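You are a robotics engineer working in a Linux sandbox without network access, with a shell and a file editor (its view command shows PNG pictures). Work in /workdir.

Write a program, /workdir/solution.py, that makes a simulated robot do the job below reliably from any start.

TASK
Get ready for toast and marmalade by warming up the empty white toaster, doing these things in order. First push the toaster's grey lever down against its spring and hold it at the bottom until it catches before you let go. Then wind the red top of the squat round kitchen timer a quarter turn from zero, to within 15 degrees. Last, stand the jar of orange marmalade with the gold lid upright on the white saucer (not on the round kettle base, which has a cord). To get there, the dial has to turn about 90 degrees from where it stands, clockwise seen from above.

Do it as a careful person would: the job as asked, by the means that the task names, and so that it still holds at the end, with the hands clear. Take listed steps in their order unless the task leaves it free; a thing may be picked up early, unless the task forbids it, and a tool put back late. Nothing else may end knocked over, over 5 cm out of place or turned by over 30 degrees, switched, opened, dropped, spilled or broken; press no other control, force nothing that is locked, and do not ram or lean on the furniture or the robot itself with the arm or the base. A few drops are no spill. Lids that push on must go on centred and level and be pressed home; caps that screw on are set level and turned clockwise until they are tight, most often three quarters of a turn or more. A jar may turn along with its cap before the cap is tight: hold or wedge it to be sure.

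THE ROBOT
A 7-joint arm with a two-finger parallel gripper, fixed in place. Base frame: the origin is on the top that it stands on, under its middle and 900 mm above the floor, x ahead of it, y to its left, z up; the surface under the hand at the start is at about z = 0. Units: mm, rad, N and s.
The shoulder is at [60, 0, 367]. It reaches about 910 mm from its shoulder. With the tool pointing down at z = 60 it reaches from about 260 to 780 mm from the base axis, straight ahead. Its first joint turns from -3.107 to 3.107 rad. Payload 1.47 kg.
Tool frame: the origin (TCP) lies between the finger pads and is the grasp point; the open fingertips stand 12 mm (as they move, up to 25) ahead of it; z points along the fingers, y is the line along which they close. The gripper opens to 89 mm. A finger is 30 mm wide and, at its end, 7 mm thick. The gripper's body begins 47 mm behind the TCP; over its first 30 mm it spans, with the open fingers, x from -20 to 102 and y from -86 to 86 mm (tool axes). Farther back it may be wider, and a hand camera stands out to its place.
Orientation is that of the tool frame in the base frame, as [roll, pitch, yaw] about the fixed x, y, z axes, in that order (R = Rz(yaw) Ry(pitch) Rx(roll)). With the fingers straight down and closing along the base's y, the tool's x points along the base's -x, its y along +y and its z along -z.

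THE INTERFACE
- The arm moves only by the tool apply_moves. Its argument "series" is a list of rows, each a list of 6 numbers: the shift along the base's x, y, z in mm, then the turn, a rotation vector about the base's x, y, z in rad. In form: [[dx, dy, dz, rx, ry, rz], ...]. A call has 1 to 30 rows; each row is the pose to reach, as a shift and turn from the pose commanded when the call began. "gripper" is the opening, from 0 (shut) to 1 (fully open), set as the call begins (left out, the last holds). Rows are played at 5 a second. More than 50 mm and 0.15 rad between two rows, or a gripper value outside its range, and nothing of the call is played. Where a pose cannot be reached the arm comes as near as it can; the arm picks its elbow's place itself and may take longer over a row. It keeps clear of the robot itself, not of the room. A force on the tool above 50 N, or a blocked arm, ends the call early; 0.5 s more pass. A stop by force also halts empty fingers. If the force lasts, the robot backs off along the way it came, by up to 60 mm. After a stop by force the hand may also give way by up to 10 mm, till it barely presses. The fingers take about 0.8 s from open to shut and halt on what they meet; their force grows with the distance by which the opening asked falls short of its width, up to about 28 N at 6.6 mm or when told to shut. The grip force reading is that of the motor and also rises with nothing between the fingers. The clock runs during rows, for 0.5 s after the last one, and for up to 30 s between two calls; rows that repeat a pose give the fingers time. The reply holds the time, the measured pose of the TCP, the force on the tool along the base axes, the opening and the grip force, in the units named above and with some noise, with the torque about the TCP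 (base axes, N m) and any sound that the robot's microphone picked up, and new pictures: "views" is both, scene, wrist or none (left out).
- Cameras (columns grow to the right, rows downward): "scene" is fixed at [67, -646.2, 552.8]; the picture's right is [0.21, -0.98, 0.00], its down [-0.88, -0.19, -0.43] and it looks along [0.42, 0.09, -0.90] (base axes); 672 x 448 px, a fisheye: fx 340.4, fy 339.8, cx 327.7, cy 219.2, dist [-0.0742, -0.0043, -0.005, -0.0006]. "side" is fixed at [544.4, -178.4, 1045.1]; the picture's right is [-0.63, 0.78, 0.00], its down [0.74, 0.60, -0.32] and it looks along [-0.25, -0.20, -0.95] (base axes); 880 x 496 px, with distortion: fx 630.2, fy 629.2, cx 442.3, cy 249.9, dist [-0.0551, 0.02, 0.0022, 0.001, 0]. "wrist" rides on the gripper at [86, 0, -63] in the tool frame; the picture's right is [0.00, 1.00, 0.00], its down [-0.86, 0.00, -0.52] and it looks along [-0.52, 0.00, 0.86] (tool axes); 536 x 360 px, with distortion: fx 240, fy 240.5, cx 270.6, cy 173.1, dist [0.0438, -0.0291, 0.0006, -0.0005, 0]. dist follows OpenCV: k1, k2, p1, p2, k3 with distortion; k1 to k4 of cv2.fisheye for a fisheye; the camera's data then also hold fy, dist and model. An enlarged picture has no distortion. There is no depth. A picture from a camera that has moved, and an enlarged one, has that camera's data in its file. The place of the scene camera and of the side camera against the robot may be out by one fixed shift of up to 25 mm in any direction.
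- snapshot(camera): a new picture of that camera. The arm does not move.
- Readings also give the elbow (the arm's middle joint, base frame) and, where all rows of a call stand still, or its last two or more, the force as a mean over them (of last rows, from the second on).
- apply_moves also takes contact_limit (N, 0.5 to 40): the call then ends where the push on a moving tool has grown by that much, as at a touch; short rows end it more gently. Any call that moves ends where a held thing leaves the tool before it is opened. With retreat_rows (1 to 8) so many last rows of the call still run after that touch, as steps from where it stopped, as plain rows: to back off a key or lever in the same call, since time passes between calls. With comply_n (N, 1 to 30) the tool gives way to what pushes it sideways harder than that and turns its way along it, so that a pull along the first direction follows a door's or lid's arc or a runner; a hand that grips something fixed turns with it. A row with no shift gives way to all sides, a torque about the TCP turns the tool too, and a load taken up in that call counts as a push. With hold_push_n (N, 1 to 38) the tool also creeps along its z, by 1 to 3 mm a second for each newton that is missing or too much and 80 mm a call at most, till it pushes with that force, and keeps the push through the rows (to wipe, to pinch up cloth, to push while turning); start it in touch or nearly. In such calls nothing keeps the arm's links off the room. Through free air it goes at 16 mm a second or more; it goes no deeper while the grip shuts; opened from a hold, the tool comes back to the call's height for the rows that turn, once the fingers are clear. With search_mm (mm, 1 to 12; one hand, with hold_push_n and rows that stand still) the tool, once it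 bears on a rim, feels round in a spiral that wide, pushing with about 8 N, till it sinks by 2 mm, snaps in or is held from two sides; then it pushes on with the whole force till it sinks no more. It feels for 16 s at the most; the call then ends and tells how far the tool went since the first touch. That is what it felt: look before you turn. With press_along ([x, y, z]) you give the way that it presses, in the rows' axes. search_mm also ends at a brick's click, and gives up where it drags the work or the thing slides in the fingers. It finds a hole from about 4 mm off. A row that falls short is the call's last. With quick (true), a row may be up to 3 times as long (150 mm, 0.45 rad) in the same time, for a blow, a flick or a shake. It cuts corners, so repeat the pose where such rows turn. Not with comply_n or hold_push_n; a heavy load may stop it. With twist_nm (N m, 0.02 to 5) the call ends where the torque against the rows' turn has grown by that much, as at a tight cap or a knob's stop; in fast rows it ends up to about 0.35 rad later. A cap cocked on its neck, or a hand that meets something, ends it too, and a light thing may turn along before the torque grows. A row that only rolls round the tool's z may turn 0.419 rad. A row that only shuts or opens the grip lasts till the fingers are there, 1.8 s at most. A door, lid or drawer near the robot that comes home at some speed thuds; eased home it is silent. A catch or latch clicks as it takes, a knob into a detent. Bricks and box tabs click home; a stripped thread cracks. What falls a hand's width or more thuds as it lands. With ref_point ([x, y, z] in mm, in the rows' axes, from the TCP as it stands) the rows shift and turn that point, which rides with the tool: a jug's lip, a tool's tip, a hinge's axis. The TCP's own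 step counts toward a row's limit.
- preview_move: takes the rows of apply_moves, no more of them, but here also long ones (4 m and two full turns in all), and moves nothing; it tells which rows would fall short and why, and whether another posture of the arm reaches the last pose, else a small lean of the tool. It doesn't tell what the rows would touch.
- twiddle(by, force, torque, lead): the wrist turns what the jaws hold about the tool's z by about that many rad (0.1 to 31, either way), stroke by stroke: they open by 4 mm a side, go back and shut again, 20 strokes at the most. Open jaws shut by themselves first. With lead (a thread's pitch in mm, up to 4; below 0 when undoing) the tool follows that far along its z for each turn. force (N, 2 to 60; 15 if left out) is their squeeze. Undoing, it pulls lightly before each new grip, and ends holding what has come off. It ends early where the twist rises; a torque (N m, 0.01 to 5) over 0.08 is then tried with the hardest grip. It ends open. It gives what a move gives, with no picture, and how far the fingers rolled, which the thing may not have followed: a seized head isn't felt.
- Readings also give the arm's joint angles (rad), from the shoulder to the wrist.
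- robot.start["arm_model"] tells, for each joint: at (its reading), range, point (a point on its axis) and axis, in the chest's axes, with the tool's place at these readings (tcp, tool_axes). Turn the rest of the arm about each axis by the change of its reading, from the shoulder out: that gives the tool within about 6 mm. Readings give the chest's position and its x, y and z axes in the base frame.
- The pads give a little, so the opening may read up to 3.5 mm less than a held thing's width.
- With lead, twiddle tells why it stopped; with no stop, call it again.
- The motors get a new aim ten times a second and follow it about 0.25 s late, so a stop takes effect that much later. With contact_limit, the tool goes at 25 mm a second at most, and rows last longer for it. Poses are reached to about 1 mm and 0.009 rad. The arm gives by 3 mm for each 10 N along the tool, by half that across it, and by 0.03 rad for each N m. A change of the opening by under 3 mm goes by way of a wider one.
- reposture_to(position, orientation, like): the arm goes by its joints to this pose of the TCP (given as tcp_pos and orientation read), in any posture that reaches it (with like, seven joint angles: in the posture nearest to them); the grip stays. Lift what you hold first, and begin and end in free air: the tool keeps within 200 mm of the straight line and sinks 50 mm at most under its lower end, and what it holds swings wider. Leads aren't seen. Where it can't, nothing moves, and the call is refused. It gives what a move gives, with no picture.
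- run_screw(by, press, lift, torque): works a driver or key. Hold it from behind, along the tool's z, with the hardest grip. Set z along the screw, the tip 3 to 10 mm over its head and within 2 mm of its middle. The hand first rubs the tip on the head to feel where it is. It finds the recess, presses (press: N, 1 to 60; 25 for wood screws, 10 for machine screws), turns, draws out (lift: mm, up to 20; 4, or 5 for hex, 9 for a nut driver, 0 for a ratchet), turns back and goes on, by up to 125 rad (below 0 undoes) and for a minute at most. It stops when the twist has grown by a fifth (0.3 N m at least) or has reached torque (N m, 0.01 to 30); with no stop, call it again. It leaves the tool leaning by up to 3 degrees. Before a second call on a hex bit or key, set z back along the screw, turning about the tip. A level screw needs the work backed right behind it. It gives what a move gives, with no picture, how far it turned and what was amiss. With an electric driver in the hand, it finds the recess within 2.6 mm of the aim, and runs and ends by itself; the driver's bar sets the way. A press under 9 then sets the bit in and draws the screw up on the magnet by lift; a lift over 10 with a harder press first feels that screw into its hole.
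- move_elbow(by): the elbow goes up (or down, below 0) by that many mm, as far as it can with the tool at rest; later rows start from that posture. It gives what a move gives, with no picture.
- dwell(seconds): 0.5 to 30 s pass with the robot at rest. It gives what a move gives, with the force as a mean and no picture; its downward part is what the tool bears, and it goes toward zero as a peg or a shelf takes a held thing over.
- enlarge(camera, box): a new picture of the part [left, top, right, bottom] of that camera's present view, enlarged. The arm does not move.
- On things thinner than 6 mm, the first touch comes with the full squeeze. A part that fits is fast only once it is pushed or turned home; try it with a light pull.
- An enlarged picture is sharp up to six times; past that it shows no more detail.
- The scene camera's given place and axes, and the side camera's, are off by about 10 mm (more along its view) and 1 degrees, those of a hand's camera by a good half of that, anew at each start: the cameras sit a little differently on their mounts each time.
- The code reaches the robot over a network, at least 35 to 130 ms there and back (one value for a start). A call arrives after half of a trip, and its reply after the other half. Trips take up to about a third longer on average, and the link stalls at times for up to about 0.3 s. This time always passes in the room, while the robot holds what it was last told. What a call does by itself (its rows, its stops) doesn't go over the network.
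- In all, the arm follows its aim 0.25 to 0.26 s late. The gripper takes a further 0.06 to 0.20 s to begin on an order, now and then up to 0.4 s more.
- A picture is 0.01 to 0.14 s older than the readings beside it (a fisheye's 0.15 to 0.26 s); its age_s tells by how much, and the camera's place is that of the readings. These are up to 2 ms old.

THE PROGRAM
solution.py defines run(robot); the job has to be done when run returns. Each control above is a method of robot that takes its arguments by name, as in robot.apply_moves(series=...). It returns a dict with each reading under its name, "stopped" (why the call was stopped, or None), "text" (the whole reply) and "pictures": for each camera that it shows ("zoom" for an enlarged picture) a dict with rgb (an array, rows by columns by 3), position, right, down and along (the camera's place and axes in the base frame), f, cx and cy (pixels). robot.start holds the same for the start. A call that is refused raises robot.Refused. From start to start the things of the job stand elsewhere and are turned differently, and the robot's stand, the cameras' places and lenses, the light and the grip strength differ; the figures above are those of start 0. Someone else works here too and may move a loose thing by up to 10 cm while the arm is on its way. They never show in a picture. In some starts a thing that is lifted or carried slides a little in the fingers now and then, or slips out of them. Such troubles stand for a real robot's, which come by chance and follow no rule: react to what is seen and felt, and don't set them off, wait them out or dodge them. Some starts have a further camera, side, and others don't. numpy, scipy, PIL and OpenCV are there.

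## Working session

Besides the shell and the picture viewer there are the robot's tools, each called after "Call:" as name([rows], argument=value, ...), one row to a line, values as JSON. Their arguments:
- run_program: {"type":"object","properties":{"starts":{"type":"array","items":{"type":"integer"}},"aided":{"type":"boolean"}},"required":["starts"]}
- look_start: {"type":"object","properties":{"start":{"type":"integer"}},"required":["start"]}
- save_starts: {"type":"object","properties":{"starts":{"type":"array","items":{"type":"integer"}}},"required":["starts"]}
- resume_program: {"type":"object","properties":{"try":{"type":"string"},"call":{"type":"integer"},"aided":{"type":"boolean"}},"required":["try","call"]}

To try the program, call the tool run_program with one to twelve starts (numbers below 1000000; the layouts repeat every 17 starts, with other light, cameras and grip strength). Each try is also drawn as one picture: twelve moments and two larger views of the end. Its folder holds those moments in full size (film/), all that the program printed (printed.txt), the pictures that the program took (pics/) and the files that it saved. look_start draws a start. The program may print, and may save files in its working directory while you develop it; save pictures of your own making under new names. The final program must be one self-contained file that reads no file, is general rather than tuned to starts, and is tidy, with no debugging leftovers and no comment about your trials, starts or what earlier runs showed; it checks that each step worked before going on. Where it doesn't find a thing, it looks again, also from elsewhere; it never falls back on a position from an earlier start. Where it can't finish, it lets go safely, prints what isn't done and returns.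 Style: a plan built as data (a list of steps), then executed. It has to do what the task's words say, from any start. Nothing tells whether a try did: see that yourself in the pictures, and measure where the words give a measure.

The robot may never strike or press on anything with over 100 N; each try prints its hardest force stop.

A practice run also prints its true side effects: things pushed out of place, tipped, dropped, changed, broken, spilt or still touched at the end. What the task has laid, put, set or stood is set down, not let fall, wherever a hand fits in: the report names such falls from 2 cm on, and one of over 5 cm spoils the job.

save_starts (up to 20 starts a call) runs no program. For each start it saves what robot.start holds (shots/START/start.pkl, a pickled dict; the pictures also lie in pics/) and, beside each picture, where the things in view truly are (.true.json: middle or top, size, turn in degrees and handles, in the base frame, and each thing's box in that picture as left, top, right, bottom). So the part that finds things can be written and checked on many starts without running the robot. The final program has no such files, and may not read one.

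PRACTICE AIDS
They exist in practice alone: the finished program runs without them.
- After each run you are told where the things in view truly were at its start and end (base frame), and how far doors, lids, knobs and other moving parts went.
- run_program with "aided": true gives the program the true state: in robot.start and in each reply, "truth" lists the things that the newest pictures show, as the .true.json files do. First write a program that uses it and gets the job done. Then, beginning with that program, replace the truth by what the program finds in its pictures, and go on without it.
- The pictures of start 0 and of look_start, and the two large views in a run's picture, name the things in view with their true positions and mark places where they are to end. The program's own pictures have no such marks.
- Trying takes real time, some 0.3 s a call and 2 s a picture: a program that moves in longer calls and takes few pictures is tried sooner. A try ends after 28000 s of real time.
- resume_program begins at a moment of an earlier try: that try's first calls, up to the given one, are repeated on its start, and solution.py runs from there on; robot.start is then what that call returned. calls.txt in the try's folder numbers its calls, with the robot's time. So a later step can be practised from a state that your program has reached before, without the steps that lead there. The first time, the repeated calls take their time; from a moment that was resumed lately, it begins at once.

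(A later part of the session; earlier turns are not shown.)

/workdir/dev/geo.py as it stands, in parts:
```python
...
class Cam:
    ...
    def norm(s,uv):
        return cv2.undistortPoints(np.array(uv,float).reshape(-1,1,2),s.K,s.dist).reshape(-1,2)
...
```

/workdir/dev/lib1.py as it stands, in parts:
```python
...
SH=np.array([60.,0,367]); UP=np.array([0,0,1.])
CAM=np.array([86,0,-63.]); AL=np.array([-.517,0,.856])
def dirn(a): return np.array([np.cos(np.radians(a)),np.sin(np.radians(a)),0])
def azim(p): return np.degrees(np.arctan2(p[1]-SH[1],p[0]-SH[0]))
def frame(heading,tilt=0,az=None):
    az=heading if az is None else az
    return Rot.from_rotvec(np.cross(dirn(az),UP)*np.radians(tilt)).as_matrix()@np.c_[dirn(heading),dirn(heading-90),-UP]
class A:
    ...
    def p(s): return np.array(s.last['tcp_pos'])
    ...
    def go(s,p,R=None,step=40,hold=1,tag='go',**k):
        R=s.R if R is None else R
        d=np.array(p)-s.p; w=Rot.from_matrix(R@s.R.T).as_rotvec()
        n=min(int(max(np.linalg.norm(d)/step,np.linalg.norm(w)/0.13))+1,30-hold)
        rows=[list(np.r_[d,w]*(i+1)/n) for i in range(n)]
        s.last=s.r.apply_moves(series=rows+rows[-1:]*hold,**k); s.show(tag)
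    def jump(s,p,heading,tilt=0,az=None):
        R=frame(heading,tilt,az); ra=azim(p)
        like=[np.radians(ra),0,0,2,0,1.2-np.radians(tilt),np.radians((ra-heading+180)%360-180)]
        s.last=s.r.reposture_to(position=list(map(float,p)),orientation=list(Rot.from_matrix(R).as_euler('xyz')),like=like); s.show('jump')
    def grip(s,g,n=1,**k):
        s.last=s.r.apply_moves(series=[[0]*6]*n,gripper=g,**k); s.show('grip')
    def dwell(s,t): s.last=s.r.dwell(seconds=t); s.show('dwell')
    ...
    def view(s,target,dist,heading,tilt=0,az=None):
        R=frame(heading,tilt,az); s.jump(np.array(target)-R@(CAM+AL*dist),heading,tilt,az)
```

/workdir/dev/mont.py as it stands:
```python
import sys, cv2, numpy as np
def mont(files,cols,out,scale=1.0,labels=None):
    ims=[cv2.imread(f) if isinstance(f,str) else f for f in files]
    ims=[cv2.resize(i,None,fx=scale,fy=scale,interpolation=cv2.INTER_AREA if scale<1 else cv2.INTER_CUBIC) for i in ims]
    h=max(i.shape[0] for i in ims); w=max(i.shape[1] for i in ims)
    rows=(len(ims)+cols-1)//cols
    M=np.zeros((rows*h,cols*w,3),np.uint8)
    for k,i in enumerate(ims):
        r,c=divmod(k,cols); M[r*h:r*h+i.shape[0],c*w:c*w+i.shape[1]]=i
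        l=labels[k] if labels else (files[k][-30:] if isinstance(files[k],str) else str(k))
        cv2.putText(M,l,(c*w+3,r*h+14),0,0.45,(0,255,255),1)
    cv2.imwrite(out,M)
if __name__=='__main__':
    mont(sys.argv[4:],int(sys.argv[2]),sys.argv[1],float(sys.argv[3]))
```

```bash
cd /workdir; cut -c1-250 runs/004_start0/printed.txt | grep -v -E "^(chest|elbow|joint|orientation|moment|grip_force|width|tcp_pos|time_s|wrist_force)" | sed -e 's/ q \[[^]]*\]//' | head -120; grep jump runs/004_start0/printed.txt | sed -e 's/F .* q/q/'
```

```text
jump t 3.3 [400.3, -380.0, 379.5] F [-0.4, 0.0, 0.7] M [0.03, 0.0, 0.02] w 88.8 0.1  
grip t 5.1 [400.0, -380.1, 379.9] F [-0.1, 0.3, 0.3] M [-0.03, 0.02, -0.02] w 0.2 22.6  {'mean force': [-0.01, 0.02, -0.04], "joints allow a turn about the tool's z of": [3.84, -3.665]}
jump t 6.7 [527.2, -430.3, 251.5] F [0.3, 0.4, -0.3] M [0.03, -0.06, 0.0] w 0.2 22.6  
go t 7.9 [556.7, -421.1, 183.7] F [0.2, 0.5, 0.2] M [-0.01, 0.0, -0.02] w 0.2 22.7  {"joints allow a turn about the tool's z of": [3.316, -4.014]}
press t 9.5 [556.2, -421.6, 173.8] F [0.8, 0.0, -0.4] M [-0.02, -0.03, 0.02] w 0.2 22.0  {'mean force': [0.14, -0.08, -0.04], "joints allow a turn about the tool's z of": [3.316, -4.014]}
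press t 11.2 [556.3, -421.6, 164.8] F [1.3, -1.3, 2.5] M [-0.01, -0.03, -0.05] w 0.2 22.4  {'mean force': [0.48, -1.26, 2.08], "joints allow a turn about the tool's z of": [3.316, -3.84]}
press t 12.7 [556.3, -421.5, 154.7] F [-0.7, 0.0, 3.2] M [0.01, -0.04, 0.04] w 0.2 22.1  {'mean force': [0.39, -0.69, 2.8], "joints allow a turn about the tool's z of": [3.491, -3.84]}
press t 14.3 [556.2, -421.4, 145.3] F [0.0, -0.9, 3.7] M [-0.02, -0.01, 0.04] w 0.2 22.8  {'mean force': [-0.63, -0.36, 3.18], "joints allow a turn about the tool's z of": [3.491, -3.84]}
press t 15.8 [556.4, -421.6, 135.3] F [0.0, -0.5, 3.8] M [0.03, -0.04, -0.02] w 0.2 23.0  {'mean force': [-0.74, -0.1, 4.22], "joints allow a turn about the tool's z of": [3.491, -3.84]}
press t 17.4 [556.6, -421.6, 125.9] F [0.5, -1.1, 3.9] M [-0.02, -0.07, 0.02] w 0.2 22.4  {'mean force': [-0.6, -0.63, 4.85], "joints allow a turn about the tool's z of": [3.491, -3.84]}
press t 18.9 [556.7, -421.1, 113.5] F [0.7, 0.3, -0.1] M [0.03, 0.0, -0.01] w 0.2 22.9  {'mean force': [0.02, -0.48, 1.47], "joints allow a turn about the tool's z of": [3.491, -3.84]}
press t 20.4 [557.2, -422.0, 110.5] F [-4.0, 3.8, 9.8] M [0.06, 0.0, 0.03] w 0.2 22.2  {'mean force': [-4.13, 2.43, 10.14], "joints allow a turn about the tool's z of": [3.491, -3.84]}
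press t 21.8 [556.8, -422.3, 111.2] F [-2.2, 0.6, 3.2] M [0.03, 0.04, 0.02] w 0.2 22.6 stopped in row 4: the force on the tool changed by as much as was asked; the commanded pose now lies on the row
stopped in row 4: the force on the tool changed by as much as was asked; the commanded pose now lies on the row's line, as far along as the tool got
dwell t 23.4 [556.9, -422.3, 111.2] F [-2.0, 0.9, 3.0] M [0.05, 0.01, 0.03] w 0.2 22.6  {'mean force': [-1.98, 1.18, 3.59]}
mean force: [-1.98, 1.18, 3.59]
dwell t 24.9 [556.9, -422.3, 111.2] F [-1.3, 0.6, 3.9] M [0.03, 0.01, 0.0] w 0.2 22.4  {'mean force': [-2.06, 1.26, 3.83]}
    {'name': 'toaster lever', 'centre': [666.0, -393.0, 62.0], 'now': 57.9}
go t 26.3 [557.2, -421.6, 124.8] F [-0.1, 0.6, -0.4] M [0.02, -0.02, 0.01] w 0.2 22.3  {'mean force': [0.17, 0.12, 0.19], "joints allow a turn about the tool's z of": [3.491, -3.84]}
    {'name': 'toaster lever', 'centre': [666.0, -393.0, 62.0], 'now': 57.7}
go t 27.8 [499.4, -437.5, 223.6] F [0.2, -0.1, -0.4] M [0.01, -0.01, -0.03] w 0.2 22.8  {"joints allow a turn about the tool's z of": [3.316, -3.84]}
    {'name': 'toaster lever', 'centre': [666.0, -393.0, 62.0], 'now': 57.7}
grip t 29.6 [499.6, -437.3, 223.5] F [0.0, -0.3, 0.4] M [-0.01, -0.02, -0.03] w 88.7 0.0  {'mean force': [0.22, 0.18, 0.07], "joints allow a turn about the tool's z of": [3.316, -3.84]}
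jump t 32.6 [467.4, -445.9, 204.1] F [-0.1, 0.3, -0.4] M [-0.01, 0.01, 0.0] w 88.7 0.0  
    {'name': 'toaster lever', 'centre': [666.0, -393.0, 62.0], 'now': 57.7}
go t 34.1 [467.0, -445.2, 304.3] F [-0.3, -0.3, 0.0] M [-0.03, 0.01, 0.0] w 88.7 0.1  {"joints allow a turn about the tool's z of": [5.236, -2.269]}
jump t 37.0 [329.4, -329.9, 199.5] F [1.1, -0.4, -0.6] M [0.04, -0.03, 0.01] w 88.7 0.0  
go t 38.7 [340.0, -340.6, 34.7] F [-1.1, -0.1, 0.0] M [0.03, -0.02, 0.02] w 88.7 0.1  {"joints allow a turn about the tool's z of": [4.014, -3.84]}
touch t 42.0 [341.0, -339.8, 12.2] F [-0.4, 0.4, 0.6] M [0.0, 0.02, -0.03] w 88.7 0.3 stopped in row 14: the force on the tool changed by as much as was asked; the commanded pose now lies on the row's 
dwell t 43.0 [341.0, -339.8, 12.2] F [-0.2, 0.1, 0.5] M [-0.01, 0.03, 0.02] w 88.7 0.2  {'mean force': [0.23, 0.44, 0.62]}
go t 44.0 [339.7, -339.4, 34.6] F [-0.4, -0.2, 0.7] M [0.02, 0.0, -0.03] w 88.7 0.2  {"joints allow a turn about the tool's z of": [4.014, -3.84]}
go t 44.9 [340.0, -340.4, 34.4] F [-0.5, -0.1, 0.1] M [0.0, 0.03, 0.01] w 71.0 0.1  {"joints allow a turn about the tool's z of": [4.014, -3.84]}
touch t 47.7 [340.0, -340.8, 18.5] F [1.0, -0.7, 1.4] M [0.04, 0.0, -0.01] w 71.0 0.3 stopped in row 11: the force on the tool changed by as much as was asked; the commanded pose now lies on the 
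dwell t 48.7 [339.9, -340.8, 18.6] F [-0.2, -0.8, 1.8] M [0.05, -0.03, 0.03] w 71.0 0.3  {'mean force': [0.16, -0.31, 0.78]}
go t 49.7 [340.5, -339.3, 35.7] F [0.0, -0.5, 0.8] M [-0.01, -0.01, 0.0] w 71.0 0.1  {"joints allow a turn about the tool's z of": [4.014, -3.84]}
go t 50.6 [339.4, -340.5, 35.1] F [-0.2, -0.4, 0.6] M [0.0, 0.03, -0.01] w 60.7 0.0  {"joints allow a turn about the tool's z of": [4.014, -3.84]}
touch t 53.0 [339.6, -340.2, 20.9] F [0.8, 0.2, 0.3] M [-0.05, -0.03, -0.02] w 60.7 0.1 stopped in row 9: the force on the tool changed by as much as was asked; the commanded pose now lies on the 
dwell t 54.0 [339.5, -340.1, 20.9] F [0.2, 0.1, 0.2] M [-0.01, -0.01, -0.01] w 60.7 0.0  {'mean force': [0.0, -0.1, 0.36]}
go t 55.0 [340.4, -339.8, 34.8] F [0.4, -0.9, 0.1] M [-0.03, -0.03, 0.02] w 60.7 0.0  {"joints allow a turn about the tool's z of": [4.014, -3.84]}
go t 55.9 [340.5, -339.8, 34.6] F [-0.3, -0.4, -0.3] M [0.0, -0.01, 0.01] w 0.0 18.3  {"joints allow a turn about the tool's z of": [4.014, -3.84]}
touch t 58.0 [340.0, -340.6, 24.3] F [0.4, 0.1, 0.4] M [0.01, 0.0, -0.01] w 0.0 22.5 stopped in row 8: the force on the tool changed by as much as was asked; the commanded pose now lies on the row
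dwell t 59.0 [340.0, -340.6, 24.3] F [0.2, 0.7, -0.6] M [-0.04, 0.04, -0.01] w 0.0 22.7  {'mean force': [0.04, -0.07, 0.16]}
go t 60.0 [340.2, -340.1, 34.6] F [0.1, 0.1, -0.2] M [0.02, 0.01, -0.03] w 0.0 22.6  {"joints allow a turn about the tool's z of": [4.014, -3.84]}
go t 61.5 [328.7, -330.3, 180.3] F [0.5, 0.0, 0.4] M [-0.01, 0.0, -0.01] w 88.6 0.0  {"joints allow a turn about the tool's z of": [3.142, -2.967]}
jump t 63.2 [279.5, -234.5, 150.2] F [0.3, 0.0, 0.1] M [-0.03, 0.0, 0.01] w 88.6 0.0  
go t 64.6 [278.9, -235.4, 57.1] F [0.0, -0.2, -0.3] M [-0.03, 0.03, -0.02] w 88.6 0.1  {"joints allow a turn about the tool's z of": [4.712, -3.142]}
grip t 66.4 [278.8, -235.4, 57.2] F [-0.1, 1.1, 0.0] M [0.01, 0.0, -0.02] w 61.4 27.7  {'mean force': [0.12, 0.12, 0.1], "joints allow a turn about the tool's z of": [4.712, -3.142]}
    {'name': 'dial', 'centre': [279.0, -235.0, 48.0], 'now': 0.0}
    {'name': 'kitchen timer', 'centre': [279.0, -235.0, 17.0], 'yaw': 43.0, 'tilt': 0}
go t 68.4 [278.7, -235.6, 57.4] F [-1.1, 0.4, 0.1] M [0.01, -0.01, -0.01] w 61.4 28.1  {'mean force': [-0.33, 0.57, 0.08], "joints allow a turn about the tool's z of": [4.189, -3.665]}
    {'name': 'dial', 'centre': [279.0, -236.0, 48.0], 'now': 16.5}
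    {'name': 'kitchen timer', 'centre': [279.0, -236.0, 18.0], 'yaw': 30.0, 'tilt': 1}
go t 70.5 [278.2, -235.1, 57.0] F [-1.2, 0.3, 0.4] M [0.01, 0.0, 0.01] w 61.4 27.7  {'mean force': [-0.52, -0.21, 0.17], "joints allow a turn about the tool's z of": [3.665, -4.189], 'heard': 'po
    {'name': 'dial', 'centre': [278.0, -236.0, 48.0], 'now': 31.0}
    {'name': 'kitchen timer', 'centre': [278.0, -236.0, 17.0], 'yaw': 14.0, 'tilt': 0}
go t 72.5 [278.8, -235.3, 57.0] F [-0.7, -0.1, -0.4] M [-0.05, -0.04, -0.02] w 61.4 27.6  {'mean force': [0.58, -0.07, 0.06], "joints allow a turn about the tool's z of": [3.142, -4.712]}
    {'name': 'dial', 'centre': [279.0, -236.0, 48.0], 'now': 40.6}
    {'name': 'kitchen timer', 'centre': [279.0, -236.0, 17.0], 'yaw': -6.0, 'tilt': 0}
grip t 73.9 [278.8, -235.2, 57.0] F [-0.8, 0.2, -0.4] M [-0.01, -0.01, -0.03] w 88.5 0.1  {'mean force': [0.08, 0.01, -0.17], "joints allow a turn about the tool's z of": [3.142, -4.712]}
    {'name': 'dial', 'centre': [279.0, -236.0, 48.0], 'now': 40.5}
    {'name': 'kitchen timer', 'centre': [279.0, -236.0, 17.0], 'yaw': -6.0, 'tilt': 0}
go t 75.5 [278.7, -235.7, 187.0] F [1.0, 0.9, 1.0] M [-0.01, 0.05, -0.01] w 88.5 0.1  {"joints allow a turn about the tool's z of": [2.269, -4.712]}
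    {'name': 'dial', 'centre': [279.0, -236.0, 48.0], 'now': 40.3}
    {'name': 'kitchen timer', 'centre': [279.0, -236.0, 17.0], 'yaw': -6.0, 'tilt': 0}
jump t 78.0 [249.2, -386.8, 197.6] F [-0.4, -0.6, -0.2] M [-0.02, -0.02, 0.0] w 88.5 0.0  
    {'name': 'dial', 'centre': [279.0, -236.0, 48.0], 'now': 40.1}
go t 79.2 [260.6, -407.9, 127.1] F [0.0, 0.3, -0.6] M [-0.02, -0.01, 0.0] w 88.5 0.0  {"joints allow a turn about the tool's z of": [5.061, -5.061]}
go t 80.4 [282.4, -456.6, 83.5] F [0.0, 0.1, 0.7] M [-0.02, -0.03, 0.01] w 88.5 0.0  {"joints allow a turn about the tool's z of": [5.061, -5.061]}
grip t 82.4 [282.5, -456.4, 83.7] F [0.3, -0.3, -0.6] M [-0.01, 0.01, 0.02] w 71.7 27.9  {'mean force': [0.03, 0.09, 0.25], "joints allow a turn about the tool's z of": [5.061, -5.061]}
    {'name': 'orange marmalade jar', 'centre': [282.0, -456.0, 52.0], 'yaw': -156.0, 'tilt': 1}
go t 83.8 [282.4, -455.9, 114.9] F [0.3, -0.4, -1.8] M [-0.01, 0.0, -0.01] w 71.7 28.0  {'mean force': [0.03, -0.06, -1.84], "joints allow a turn about the tool's z of": [5.061, -5.061]}
    {'name': 'orange marmalade jar', 'centre': [282.0, -456.0, 83.0], 'yaw': -156.0, 'tilt': 1}
go t 86.0 [477.2, -488.2, 114.6] F [0.0, 0.2, -2.2] M [-0.02, -0.05, 0.01] w 71.7 27.7  {'mean force': [0.61, -0.08, -2.08], "joints allow a turn about the tool's z of": [5.236, -5.236]}
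    {'name': 'orange marmalade jar', 'centre': [477.0, -488.0, 83.0], 'yaw': -142.0, 'tilt': 0}
go t 88.0 [560.1, -587.9, 114.4] F [0.9, -0.3, -1.9] M [0.0, 0.0, 0.01] w 71.7 27.3  {'mean force': [0.69, -0.48, -2.21], "joints allow a turn about the tool's z of": [6.109, -6.109]}
    {'name': 'orange marmalade jar', 'centre': [560.0, -588.0, 82.0], 'yaw': -143.0, 'tilt': 1}
go t 91.7 [561.5, -589.2, 89.4] F [0.1, -0.8, 0.6] M [0.04, -0.04, -0.02] w 71.7 27.7 stopped in row 16: the force on the tool changed by as much as was asked; the commanded pose now lies on the ro
dwell t 92.8 [561.5, -589.2, 89.4] F [0.7, -0.1, 0.3] M [0.06, -0.04, 0.0] w 71.7 27.5  {'mean force': [-0.02, -0.27, 0.12]}
    {'name': 'orange marmalade jar', 'centre': [561.0, -589.0, 57.0], 'yaw': -143.0, 'tilt': 1}
grip t 94.4 [561.5, -589.2, 89.4] F [0.1, -0.3, 0.2] M [0.04, 0.01, -0.03] w 88.7 0.1  {'mean force': [0.01, -0.13, 0.16], "joints allow a turn about the tool's z of": [6.109, -6.109]}
    {'name': 'orange marmalade jar', 'centre': [561.0, -589.0, 57.0], 'yaw': -144.0, 'tilt': 0}
go t 95.8 [511.2, -531.9, 152.8] F [0.3, 0.1, 0.3] M [-0.04, 0.0, -0.03] w 88.7 0.2  {"joints allow a turn about the tool's z of": [5.411, -5.411]}
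    {'name': 'orange marmalade jar', 'centre': [561.0, -589.0, 57.0], 'yaw': -144.0, 'tilt': 0}
jump t 97.7 [400.0, -379.6, 379.9] F [-0.4, 0.1, -0.4] M [-0.02, 0.05, 0.02] w 88.7 0.1  
dwell t 128.2 [400.1, -379.7, 379.9] F [-0.6, -0.3, -0.7] M [-0.01, 0.02, -0.02] w 88.7 0.1  {'mean force': [-0.04, 0.0, 0.01]}
    {'name': 'toaster lever', 'centre': [666.0, -393.0, 120.0], 'now': -0.0}
    {'name': 'dial', 'centre': [279.0, -236.0, 48.0], 'now': 35.0}
dwell t 158.8 [400.1, -379.7, 379.9] F [-0.1, -0.4, 0.7] M [0.02, 0.01, 0.01] w 88.7 0.0  {'mean force': [0.05, -0.02, 0.0]}
    {'name': 'toaster lever', 'centre': [666.0, -393.0, 120.0], 'now': -0.0}
    {'name': 'dial', 'centre': [279.0, -236.0, 48.0], 'now': 32.0}
dwell t 189.4 [400.1, -379.7, 379.9] F [0.3, -0.7, -0.7] M [0.0, -0.01, 0.01] w 88.7 0.1  {'mean force': [0.03, 0.01, -0.03]}
    {'name': 'toaster lever', 'centre': [666.0, -393.0, 120.0], 'now': -0.0}
    {'name': 'dial', 'centre': [279.0, -236.0, 48.0], 'now': 28.9}
dwell t 220.1 [400.1, -379.7, 379.9] F [0.2, 0.7, 1.1] M [0.0, -0.01, -0.05] w 88.7 0.0  {'mean force': [0.05, 0.02, 0.0]}
    {'name': 'toaster lever', 'centre': [666.0, -393.0, 120.0], 'now': -0.0}
    {'name': 'dial', 'centre': [279.0, -236.0, 48.0], 'now': 25.9}
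dwell t 250.6 [400.1, -379.7, 379.9] F [0.2, -0.2, 0.6] M [-0.01, -0.01, -0.01] w 88.7 0.1  {'mean force': [-0.03, 0.02, 0.01]}
    {'name': 'toaster lever', 'centre': [666.0, -393.0, 120.0], 'now': -0.0}
    {'name': 'dial', 'centre': [279.0, -236.0, 48.0], 'now': 22.8}
dwell t 281.2 [400.1, -379.7, 379.9] F [-0.8, 0.1, 0.5] M [0.01, 0.0, 0.01] w 88.7 0.0  {'mean force': [-0.02, 0.02, 0.02]}
    {'name': 'toaster lever', 'centre': [666.0, -393.0, 120.0], 'now': -0.0}
    {'name': 'dial', 'centre': [279.0, -236.0, 48.0], 'now': 19.7}
dwell t 311.8 [400.1, -379.7, 379.9] F [0.7, -0.9, 0.1] M [-0.01, -0.02, 0.01] w 88.7 0.1  {'mean force': [0.03, -0.07, -0.02]}
    {'name': 'toaster lever', 'centre': [666.0, -393.0, 120.0], 'now': -0.0}
    {'name': 'dial', 'centre': [279.0, -236.0, 48.0], 'now': 16.7}
dwell t 342.4 [400.1, -379.7, 379.9] F [0.7, -0.8, 1.0] M [0.03, -0.05, -0.01] w 88.7 0.0  {'mean force': [-0.03, 0.02, -0.03]}
    {'name': 'toaster lever', 'centre': [666.0, -393.0, 120.0], 'now': -0.0}
    {'name': 'dial', 'centre': [279.0, -236.0, 48.0], 'now': 13.6}
dwell t 373.0 [400.1, -379.7, 379.9] F [0.1, -0.4, -0.8] M [0.02, 0.02, 0.01] w 88.7 0.0  {'mean force': [0.0, 0.03, 0.0]}
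    {'name': 'toaster lever', 'centre': [666.0, -393.0, 120.0], 'now': -0.0}
    {'name': 'dial', 'centre': [279.0, -236.0, 48.0], 'now': 10.6}
dwell t 403.6 [400.1, -379.7, 379.9] F [-0.4, -0.4, 0.5] M [0.03, -0.01, -0.03] w 88.7 0.0  {'mean force': [0.02, 0.0, 0.01]}
    {'name': 'toaster lever', 'centre': [666.0, -393.0, 120.0], 'now': -0.0}
    {'name': 'dial', 'centre': [279.0, -236.0, 48.0], 'now': 7.5}
jump t 3.3 [400.3, -380.0, 379.5] q [-1.101, -0.234, 0.248, 2.342, 0.183, 0.492, -0.197]  
jump t 6.7 [527.2, -430.3, 251.5] q [-1.293, 0.527, 0.459, 1.773, 0.665, 0.714, -0.089]  
jump t 32.6 [467.4, -445.9, 204.1] q [-1.859, 0.846, 0.88, 1.883, 0.86, 0.702, -2.183]  
jump t 37.0 [329.4, -329.9, 199.5] q [-1.011, 0.056, 0.124, 2.379, -0.01, 0.707, -0.093]  
jump t 63.2 [279.5, -234.5, 150.2] q [-0.812, -0.12, -0.007, 2.78, -0.007, 0.48, -0.78]  
jump t 78.0 [249.2, -386.8, 197.6] q [-1.093, 0.225, -0.033, 2.92, -0.021, -0.876, 0.012]  
jump t 97.7 [400.0, -379.6, 379.9] q [-1.119, -0.237, 0.265, 2.347, 0.195, 0.487, -0.199]  
```

```bash
cd /workdir; grep -n heard runs/004_start0/printed.txt | sed -e 's/ F .*heard/ heard/' ; grep -n "stopped in" runs/004_start0/printed.txt | head -2 | cut -c130-
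```

```text
76:go t 70.5 [278.2, -235.1, 57.0] heard': 'pop'}
475, -0.253] stopped in row 4: the force on the tool changed by as much as was asked; the commanded pose now lies on the row's line, as far along as the tool got {"joints allow a turn about the tool's z of": [3.491, -3.84], 'stopped in row 4': "the force on the tool changed by as much as was asked; the commanded pose now lies on the row's line, as far along as the tool got"}
 along as the tool got
```

View /workdir/runs/004_start0/film.png

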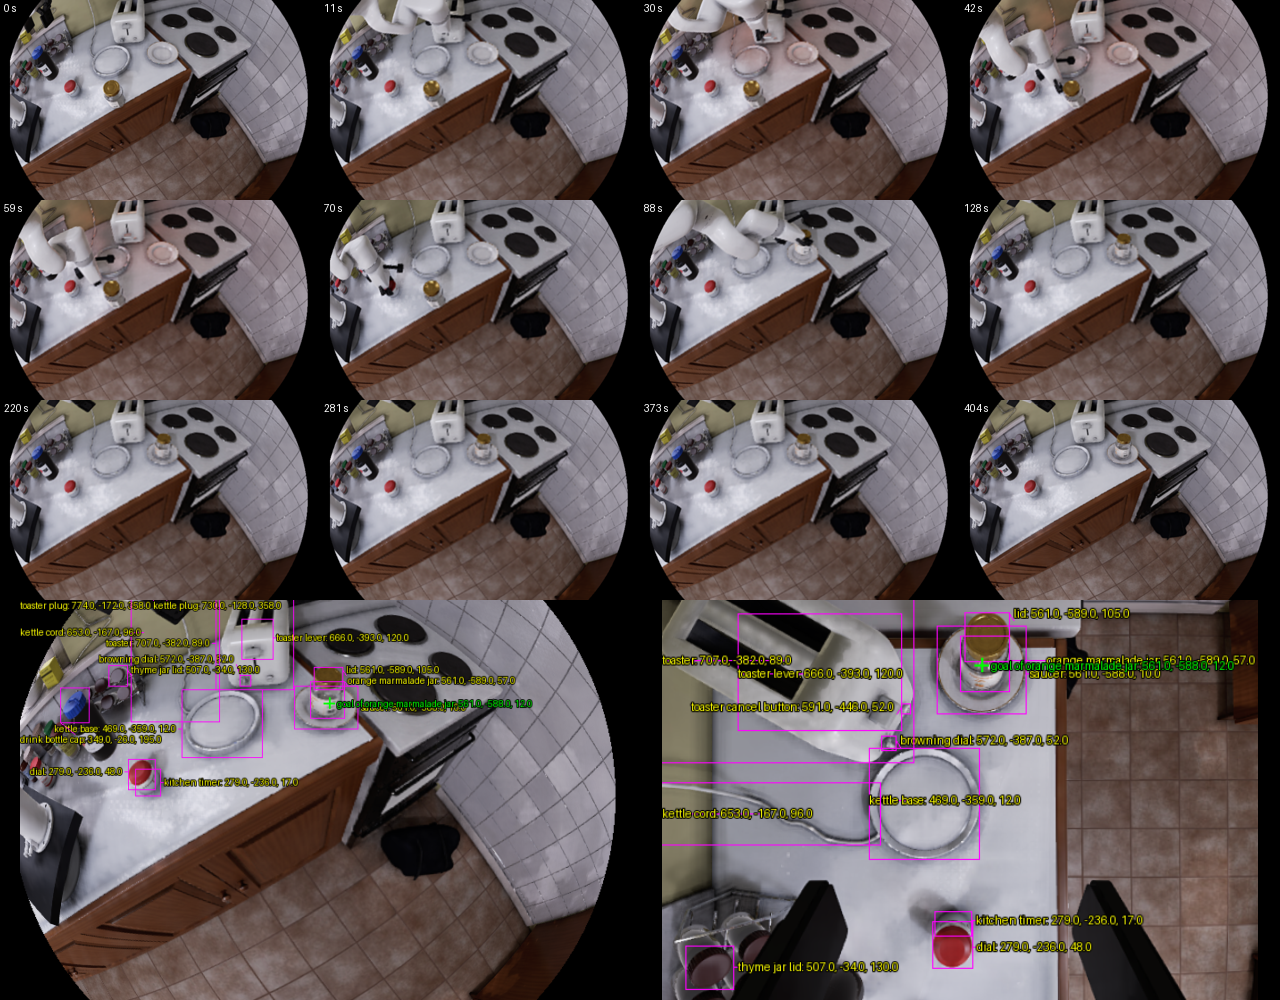

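```bash
cd /workdir
cd runs/004_start0/pics; ls *.png | tr '\n' ' '; F=($(ls *.png | grep -v 000_)); python3 /workdir/dev/mont.py /workdir/dev/m.png 4 0.9 ${F[1]} ${F[2]} ${F[4]} ${F[5]} ${F[6]} ${F[8]} ${F[10]} ${F[14]} ${F[17]} ${F[19]} ${F[21]} ${F[23]} ${F[24]} ${F[26]} ${F[27]} ${F[28]}
```

```text
000_scene.png 000_side.png 000_wrist.png 002_wrist.png 006_wrist.png 008_wrist.png 023_wrist.png 025_wrist.png 027_wrist.png 031_wrist.png 032_zoom.png 058_wrist.png 059_zoom.png 062_wrist.png 064_wrist.png 066_wrist.png 069_wrist.png 071_wrist.png 073_wrist.png 075_wrist.png 078_wrist.png 079_zoom.png 081_wrist.png 083_wrist.png 086_wrist.png 088_wrist.png 090_wrist.png 093_wrist.png 096_wrist.png 099_wrist.png 101_wrist.png 105_wrist.png 108_wrist.png 111_wrist.png 114_wrist.png 117_wrist.png 120_wrist.png 123_wrist.png 126_wrist.png 129_wrist.png 132_wrist.png 
```

View /workdir/dev/m.png

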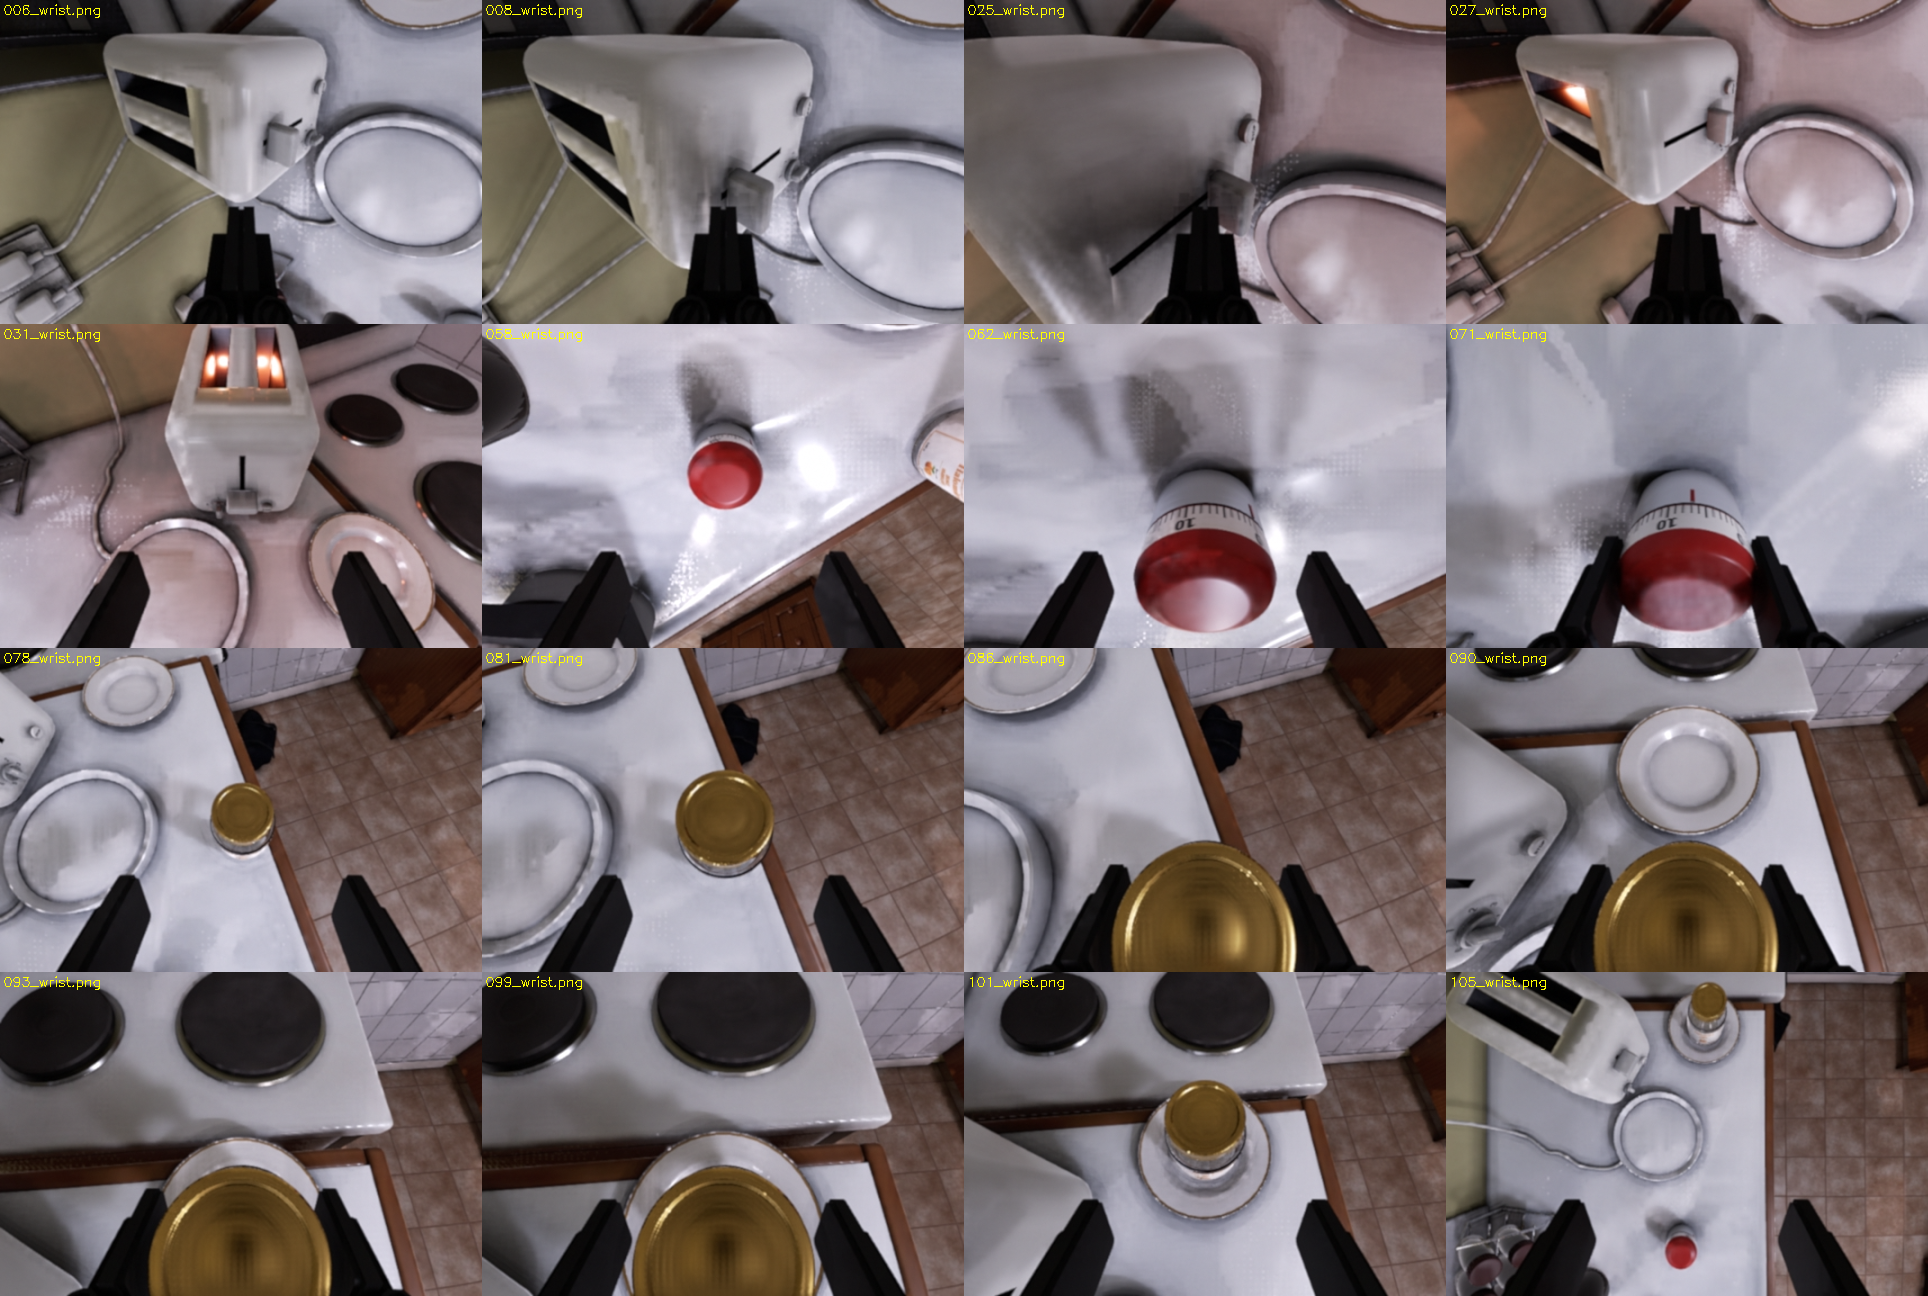

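```bash
cd /workdir; cat > dev/explore3.py <<'E'
import json
def run(robot):
    a=A(robot)
    T={t['name']:t for t in robot.start['truth']}
    log=[]
    def show(tag):
        o=a.last
        print(tag,o['time_s'],o['tcp_pos'],o.get('mean force',o['wrist_force']),o['width'],np.round(o['joint angles'],1).tolist(),(o['stopped'] or '')[:60],o.get('heard',''))
    a.show=show
    def snap(tag,box=None):
        o=robot.snapshot(camera='wrist') if box is None else robot.enlarge(camera='wrist',box=box)
        for t in o.get('truth',[]):
            old=T.get(t['name'])
            if old and t['name'] in('kitchen timer','saucer','toaster','drink bottle') and np.linalg.norm(np.array(old['centre'])-t['centre'])>5: print('  MOVED',tag,old['centre'],t['centre'],t['name'],old.get('yaw'),t.get('yaw'))
            T[t['name']]=t
        log.append(dict(tag=tag,pic=list(o['pictures'].values())[0],truth=dict(T),tcp=a.p,R=a.R,width=a.last['width']))
    def jarinfo(tag):
        snap(tag); t=T['orange marmalade jar']; print('   jar',tag,t['centre'],t['tilt'],'rel',np.round(np.array(t['centre'])-a.p),'lid',T.get('lid',{}).get('centre'))
    def cam(az,r,z,dh,tilt):
        R=frame(az+dh,tilt); a.jump(np.r_[SH[:2],z]+dirn(az)*r-R@CAM,az+dh,tilt)
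    pos=lambda n:np.array(T[n]['centre'])
    az0=azim((pos('dial')+pos('orange marmalade jar'))/2)
    cam(az0,500,500,0,31); snap('s1')
    cam(az0+20,520,480,20,45); snap('s2')
    cam(az0-8,450,420,70,10); snap('s3')
    s=pos('saucer'); a.view(s,360,azim(s),55); snap('saucer')
    h=np.array(T['toaster lever']['handles'][0]); u=dirn(15)
    c=h+u*110; a.view(np.r_[c[:2],170],300,azim(c),65); snap('toaster')
    d=pos('dial')
    a.jump([d[0],d[1],260],azim(d)+135)
    for dh in(135,45,-45,-135):
        d=pos('dial'); a.jump([d[0],d[1],170],azim(d)+dh); snap('timer'); snap('band',[205,90,335,200])
    a.go(a.p+UP*110,gripper=0)
    R=frame(-75,40,15)
    off=R@np.array([0,0,24.5])+7*(-np.cos(np.radians(40))*u-np.sin(np.radians(40))*UP)
    tip=h-4.5*u-off
    a.jump(tip+UP*100-u*40,-75,40,15); snap('lever_hover')
    a.go(tip+UP*8,R); snap('lever_near')
    a.go(tip-UP*66,R,step=5,contact_limit=14,tag='press'); a.dwell(.6)
    a.go(a.p+UP*15,R,hold=0)
    a.go(tip+UP*90-u*50,R); snap('lever_after'); print('   lever',T['toaster lever']['now'])
    a.grip(1,1)
    d=pos('dial'); j=pos('orange marmalade jar'); ra=azim(d)
    hd=ra+46
    if np.linalg.norm((j-d)[:2])<170:
        hd=np.degrees(np.arctan2(*(d-j)[1::-1]))+46; hd=ra+np.clip((hd-ra+180)%360-180,-70,165)
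    a.jump([d[0],d[1],190],hd); snap('timer_hover'); d=pos('dial')
    a.go([d[0],d[1],84],frame(hd)); snap('timer_near'); d=pos('dial')
    a.go([d[0],d[1],60],frame(hd),step=6,hold=0,contact_limit=6)
    a.grip(0,1); y0=T['kitchen timer']['yaw'] if 'kitchen timer' in T else 0
    a.go(a.p-UP*4,frame(hd),hold=2,tag='push')
    rows=[[0,0,0,0,0,-np.radians(92)*k/8] for k in range(1,9)]
    a.last=robot.apply_moves(series=rows+rows[-1:]*2); a.show('turn'); snap('timer_turned')
    a.grip(1,1); a.go([d[0],d[1],170],frame(hd-92)); snap('timer_after'); snap('band_after',[205,90,335,200])
    print('   dial',T['dial']['now'],y0,T['kitchen timer']['yaw'],T['dial']['centre'],d)
    a.go(a.p+UP*50)
    j=pos('orange marmalade jar'); aj=azim(j); R=frame(aj,50); g=np.r_[j[:2],83]
    a.jump(g-R[:,2]*100+UP*50,aj,50); jarinfo('jar_hover'); j=pos('orange marmalade jar'); g=np.r_[j[:2],83]
    a.go(g-R[:,2]*70,R); jarinfo('jar_near'); j=pos('orange marmalade jar'); g=np.r_[j[:2],83]
    a.go(g,R); a.grip(0,1); jarinfo('jar_held')
    s=pos('saucer'); d=pos('dial')
    w=(s-j)[:2]; t=np.clip((d-j)[:2]@w/(w@w),0,1); lift=75 if np.linalg.norm(j[:2]+t*w-d[:2])<85 else 12
    a.go(g+UP*lift,R,hold=2); jarinfo('jar_lifted')
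    R=frame(azim(s),50); e=np.r_[s[:2],83+lift]
    a.go(e-np.r_[w/np.linalg.norm(w),0]*125,R,step=30,hold=2); jarinfo('jar_short')
    if a.last['width']>50:
        s=pos('saucer'); e=np.r_[s[:2],83+33]
        a.go(np.r_[a.p[:2],83+33],R,hold=0)
        a.go(e,R,step=30,hold=2); jarinfo('jar_over')
        a.go(e-UP*40,R,step=4,contact_limit=3,hold=0); jarinfo('jar_down')
    a.grip(1,1)
    a.go(a.p-R[:,2]*90+UP*20,R); jarinfo('jar_done')
    pickle.dump(log,open('log.pkl','wb'))
E
cat dev/lib1.py dev/explore3.py > solution.py
```

```text
(no output)
```

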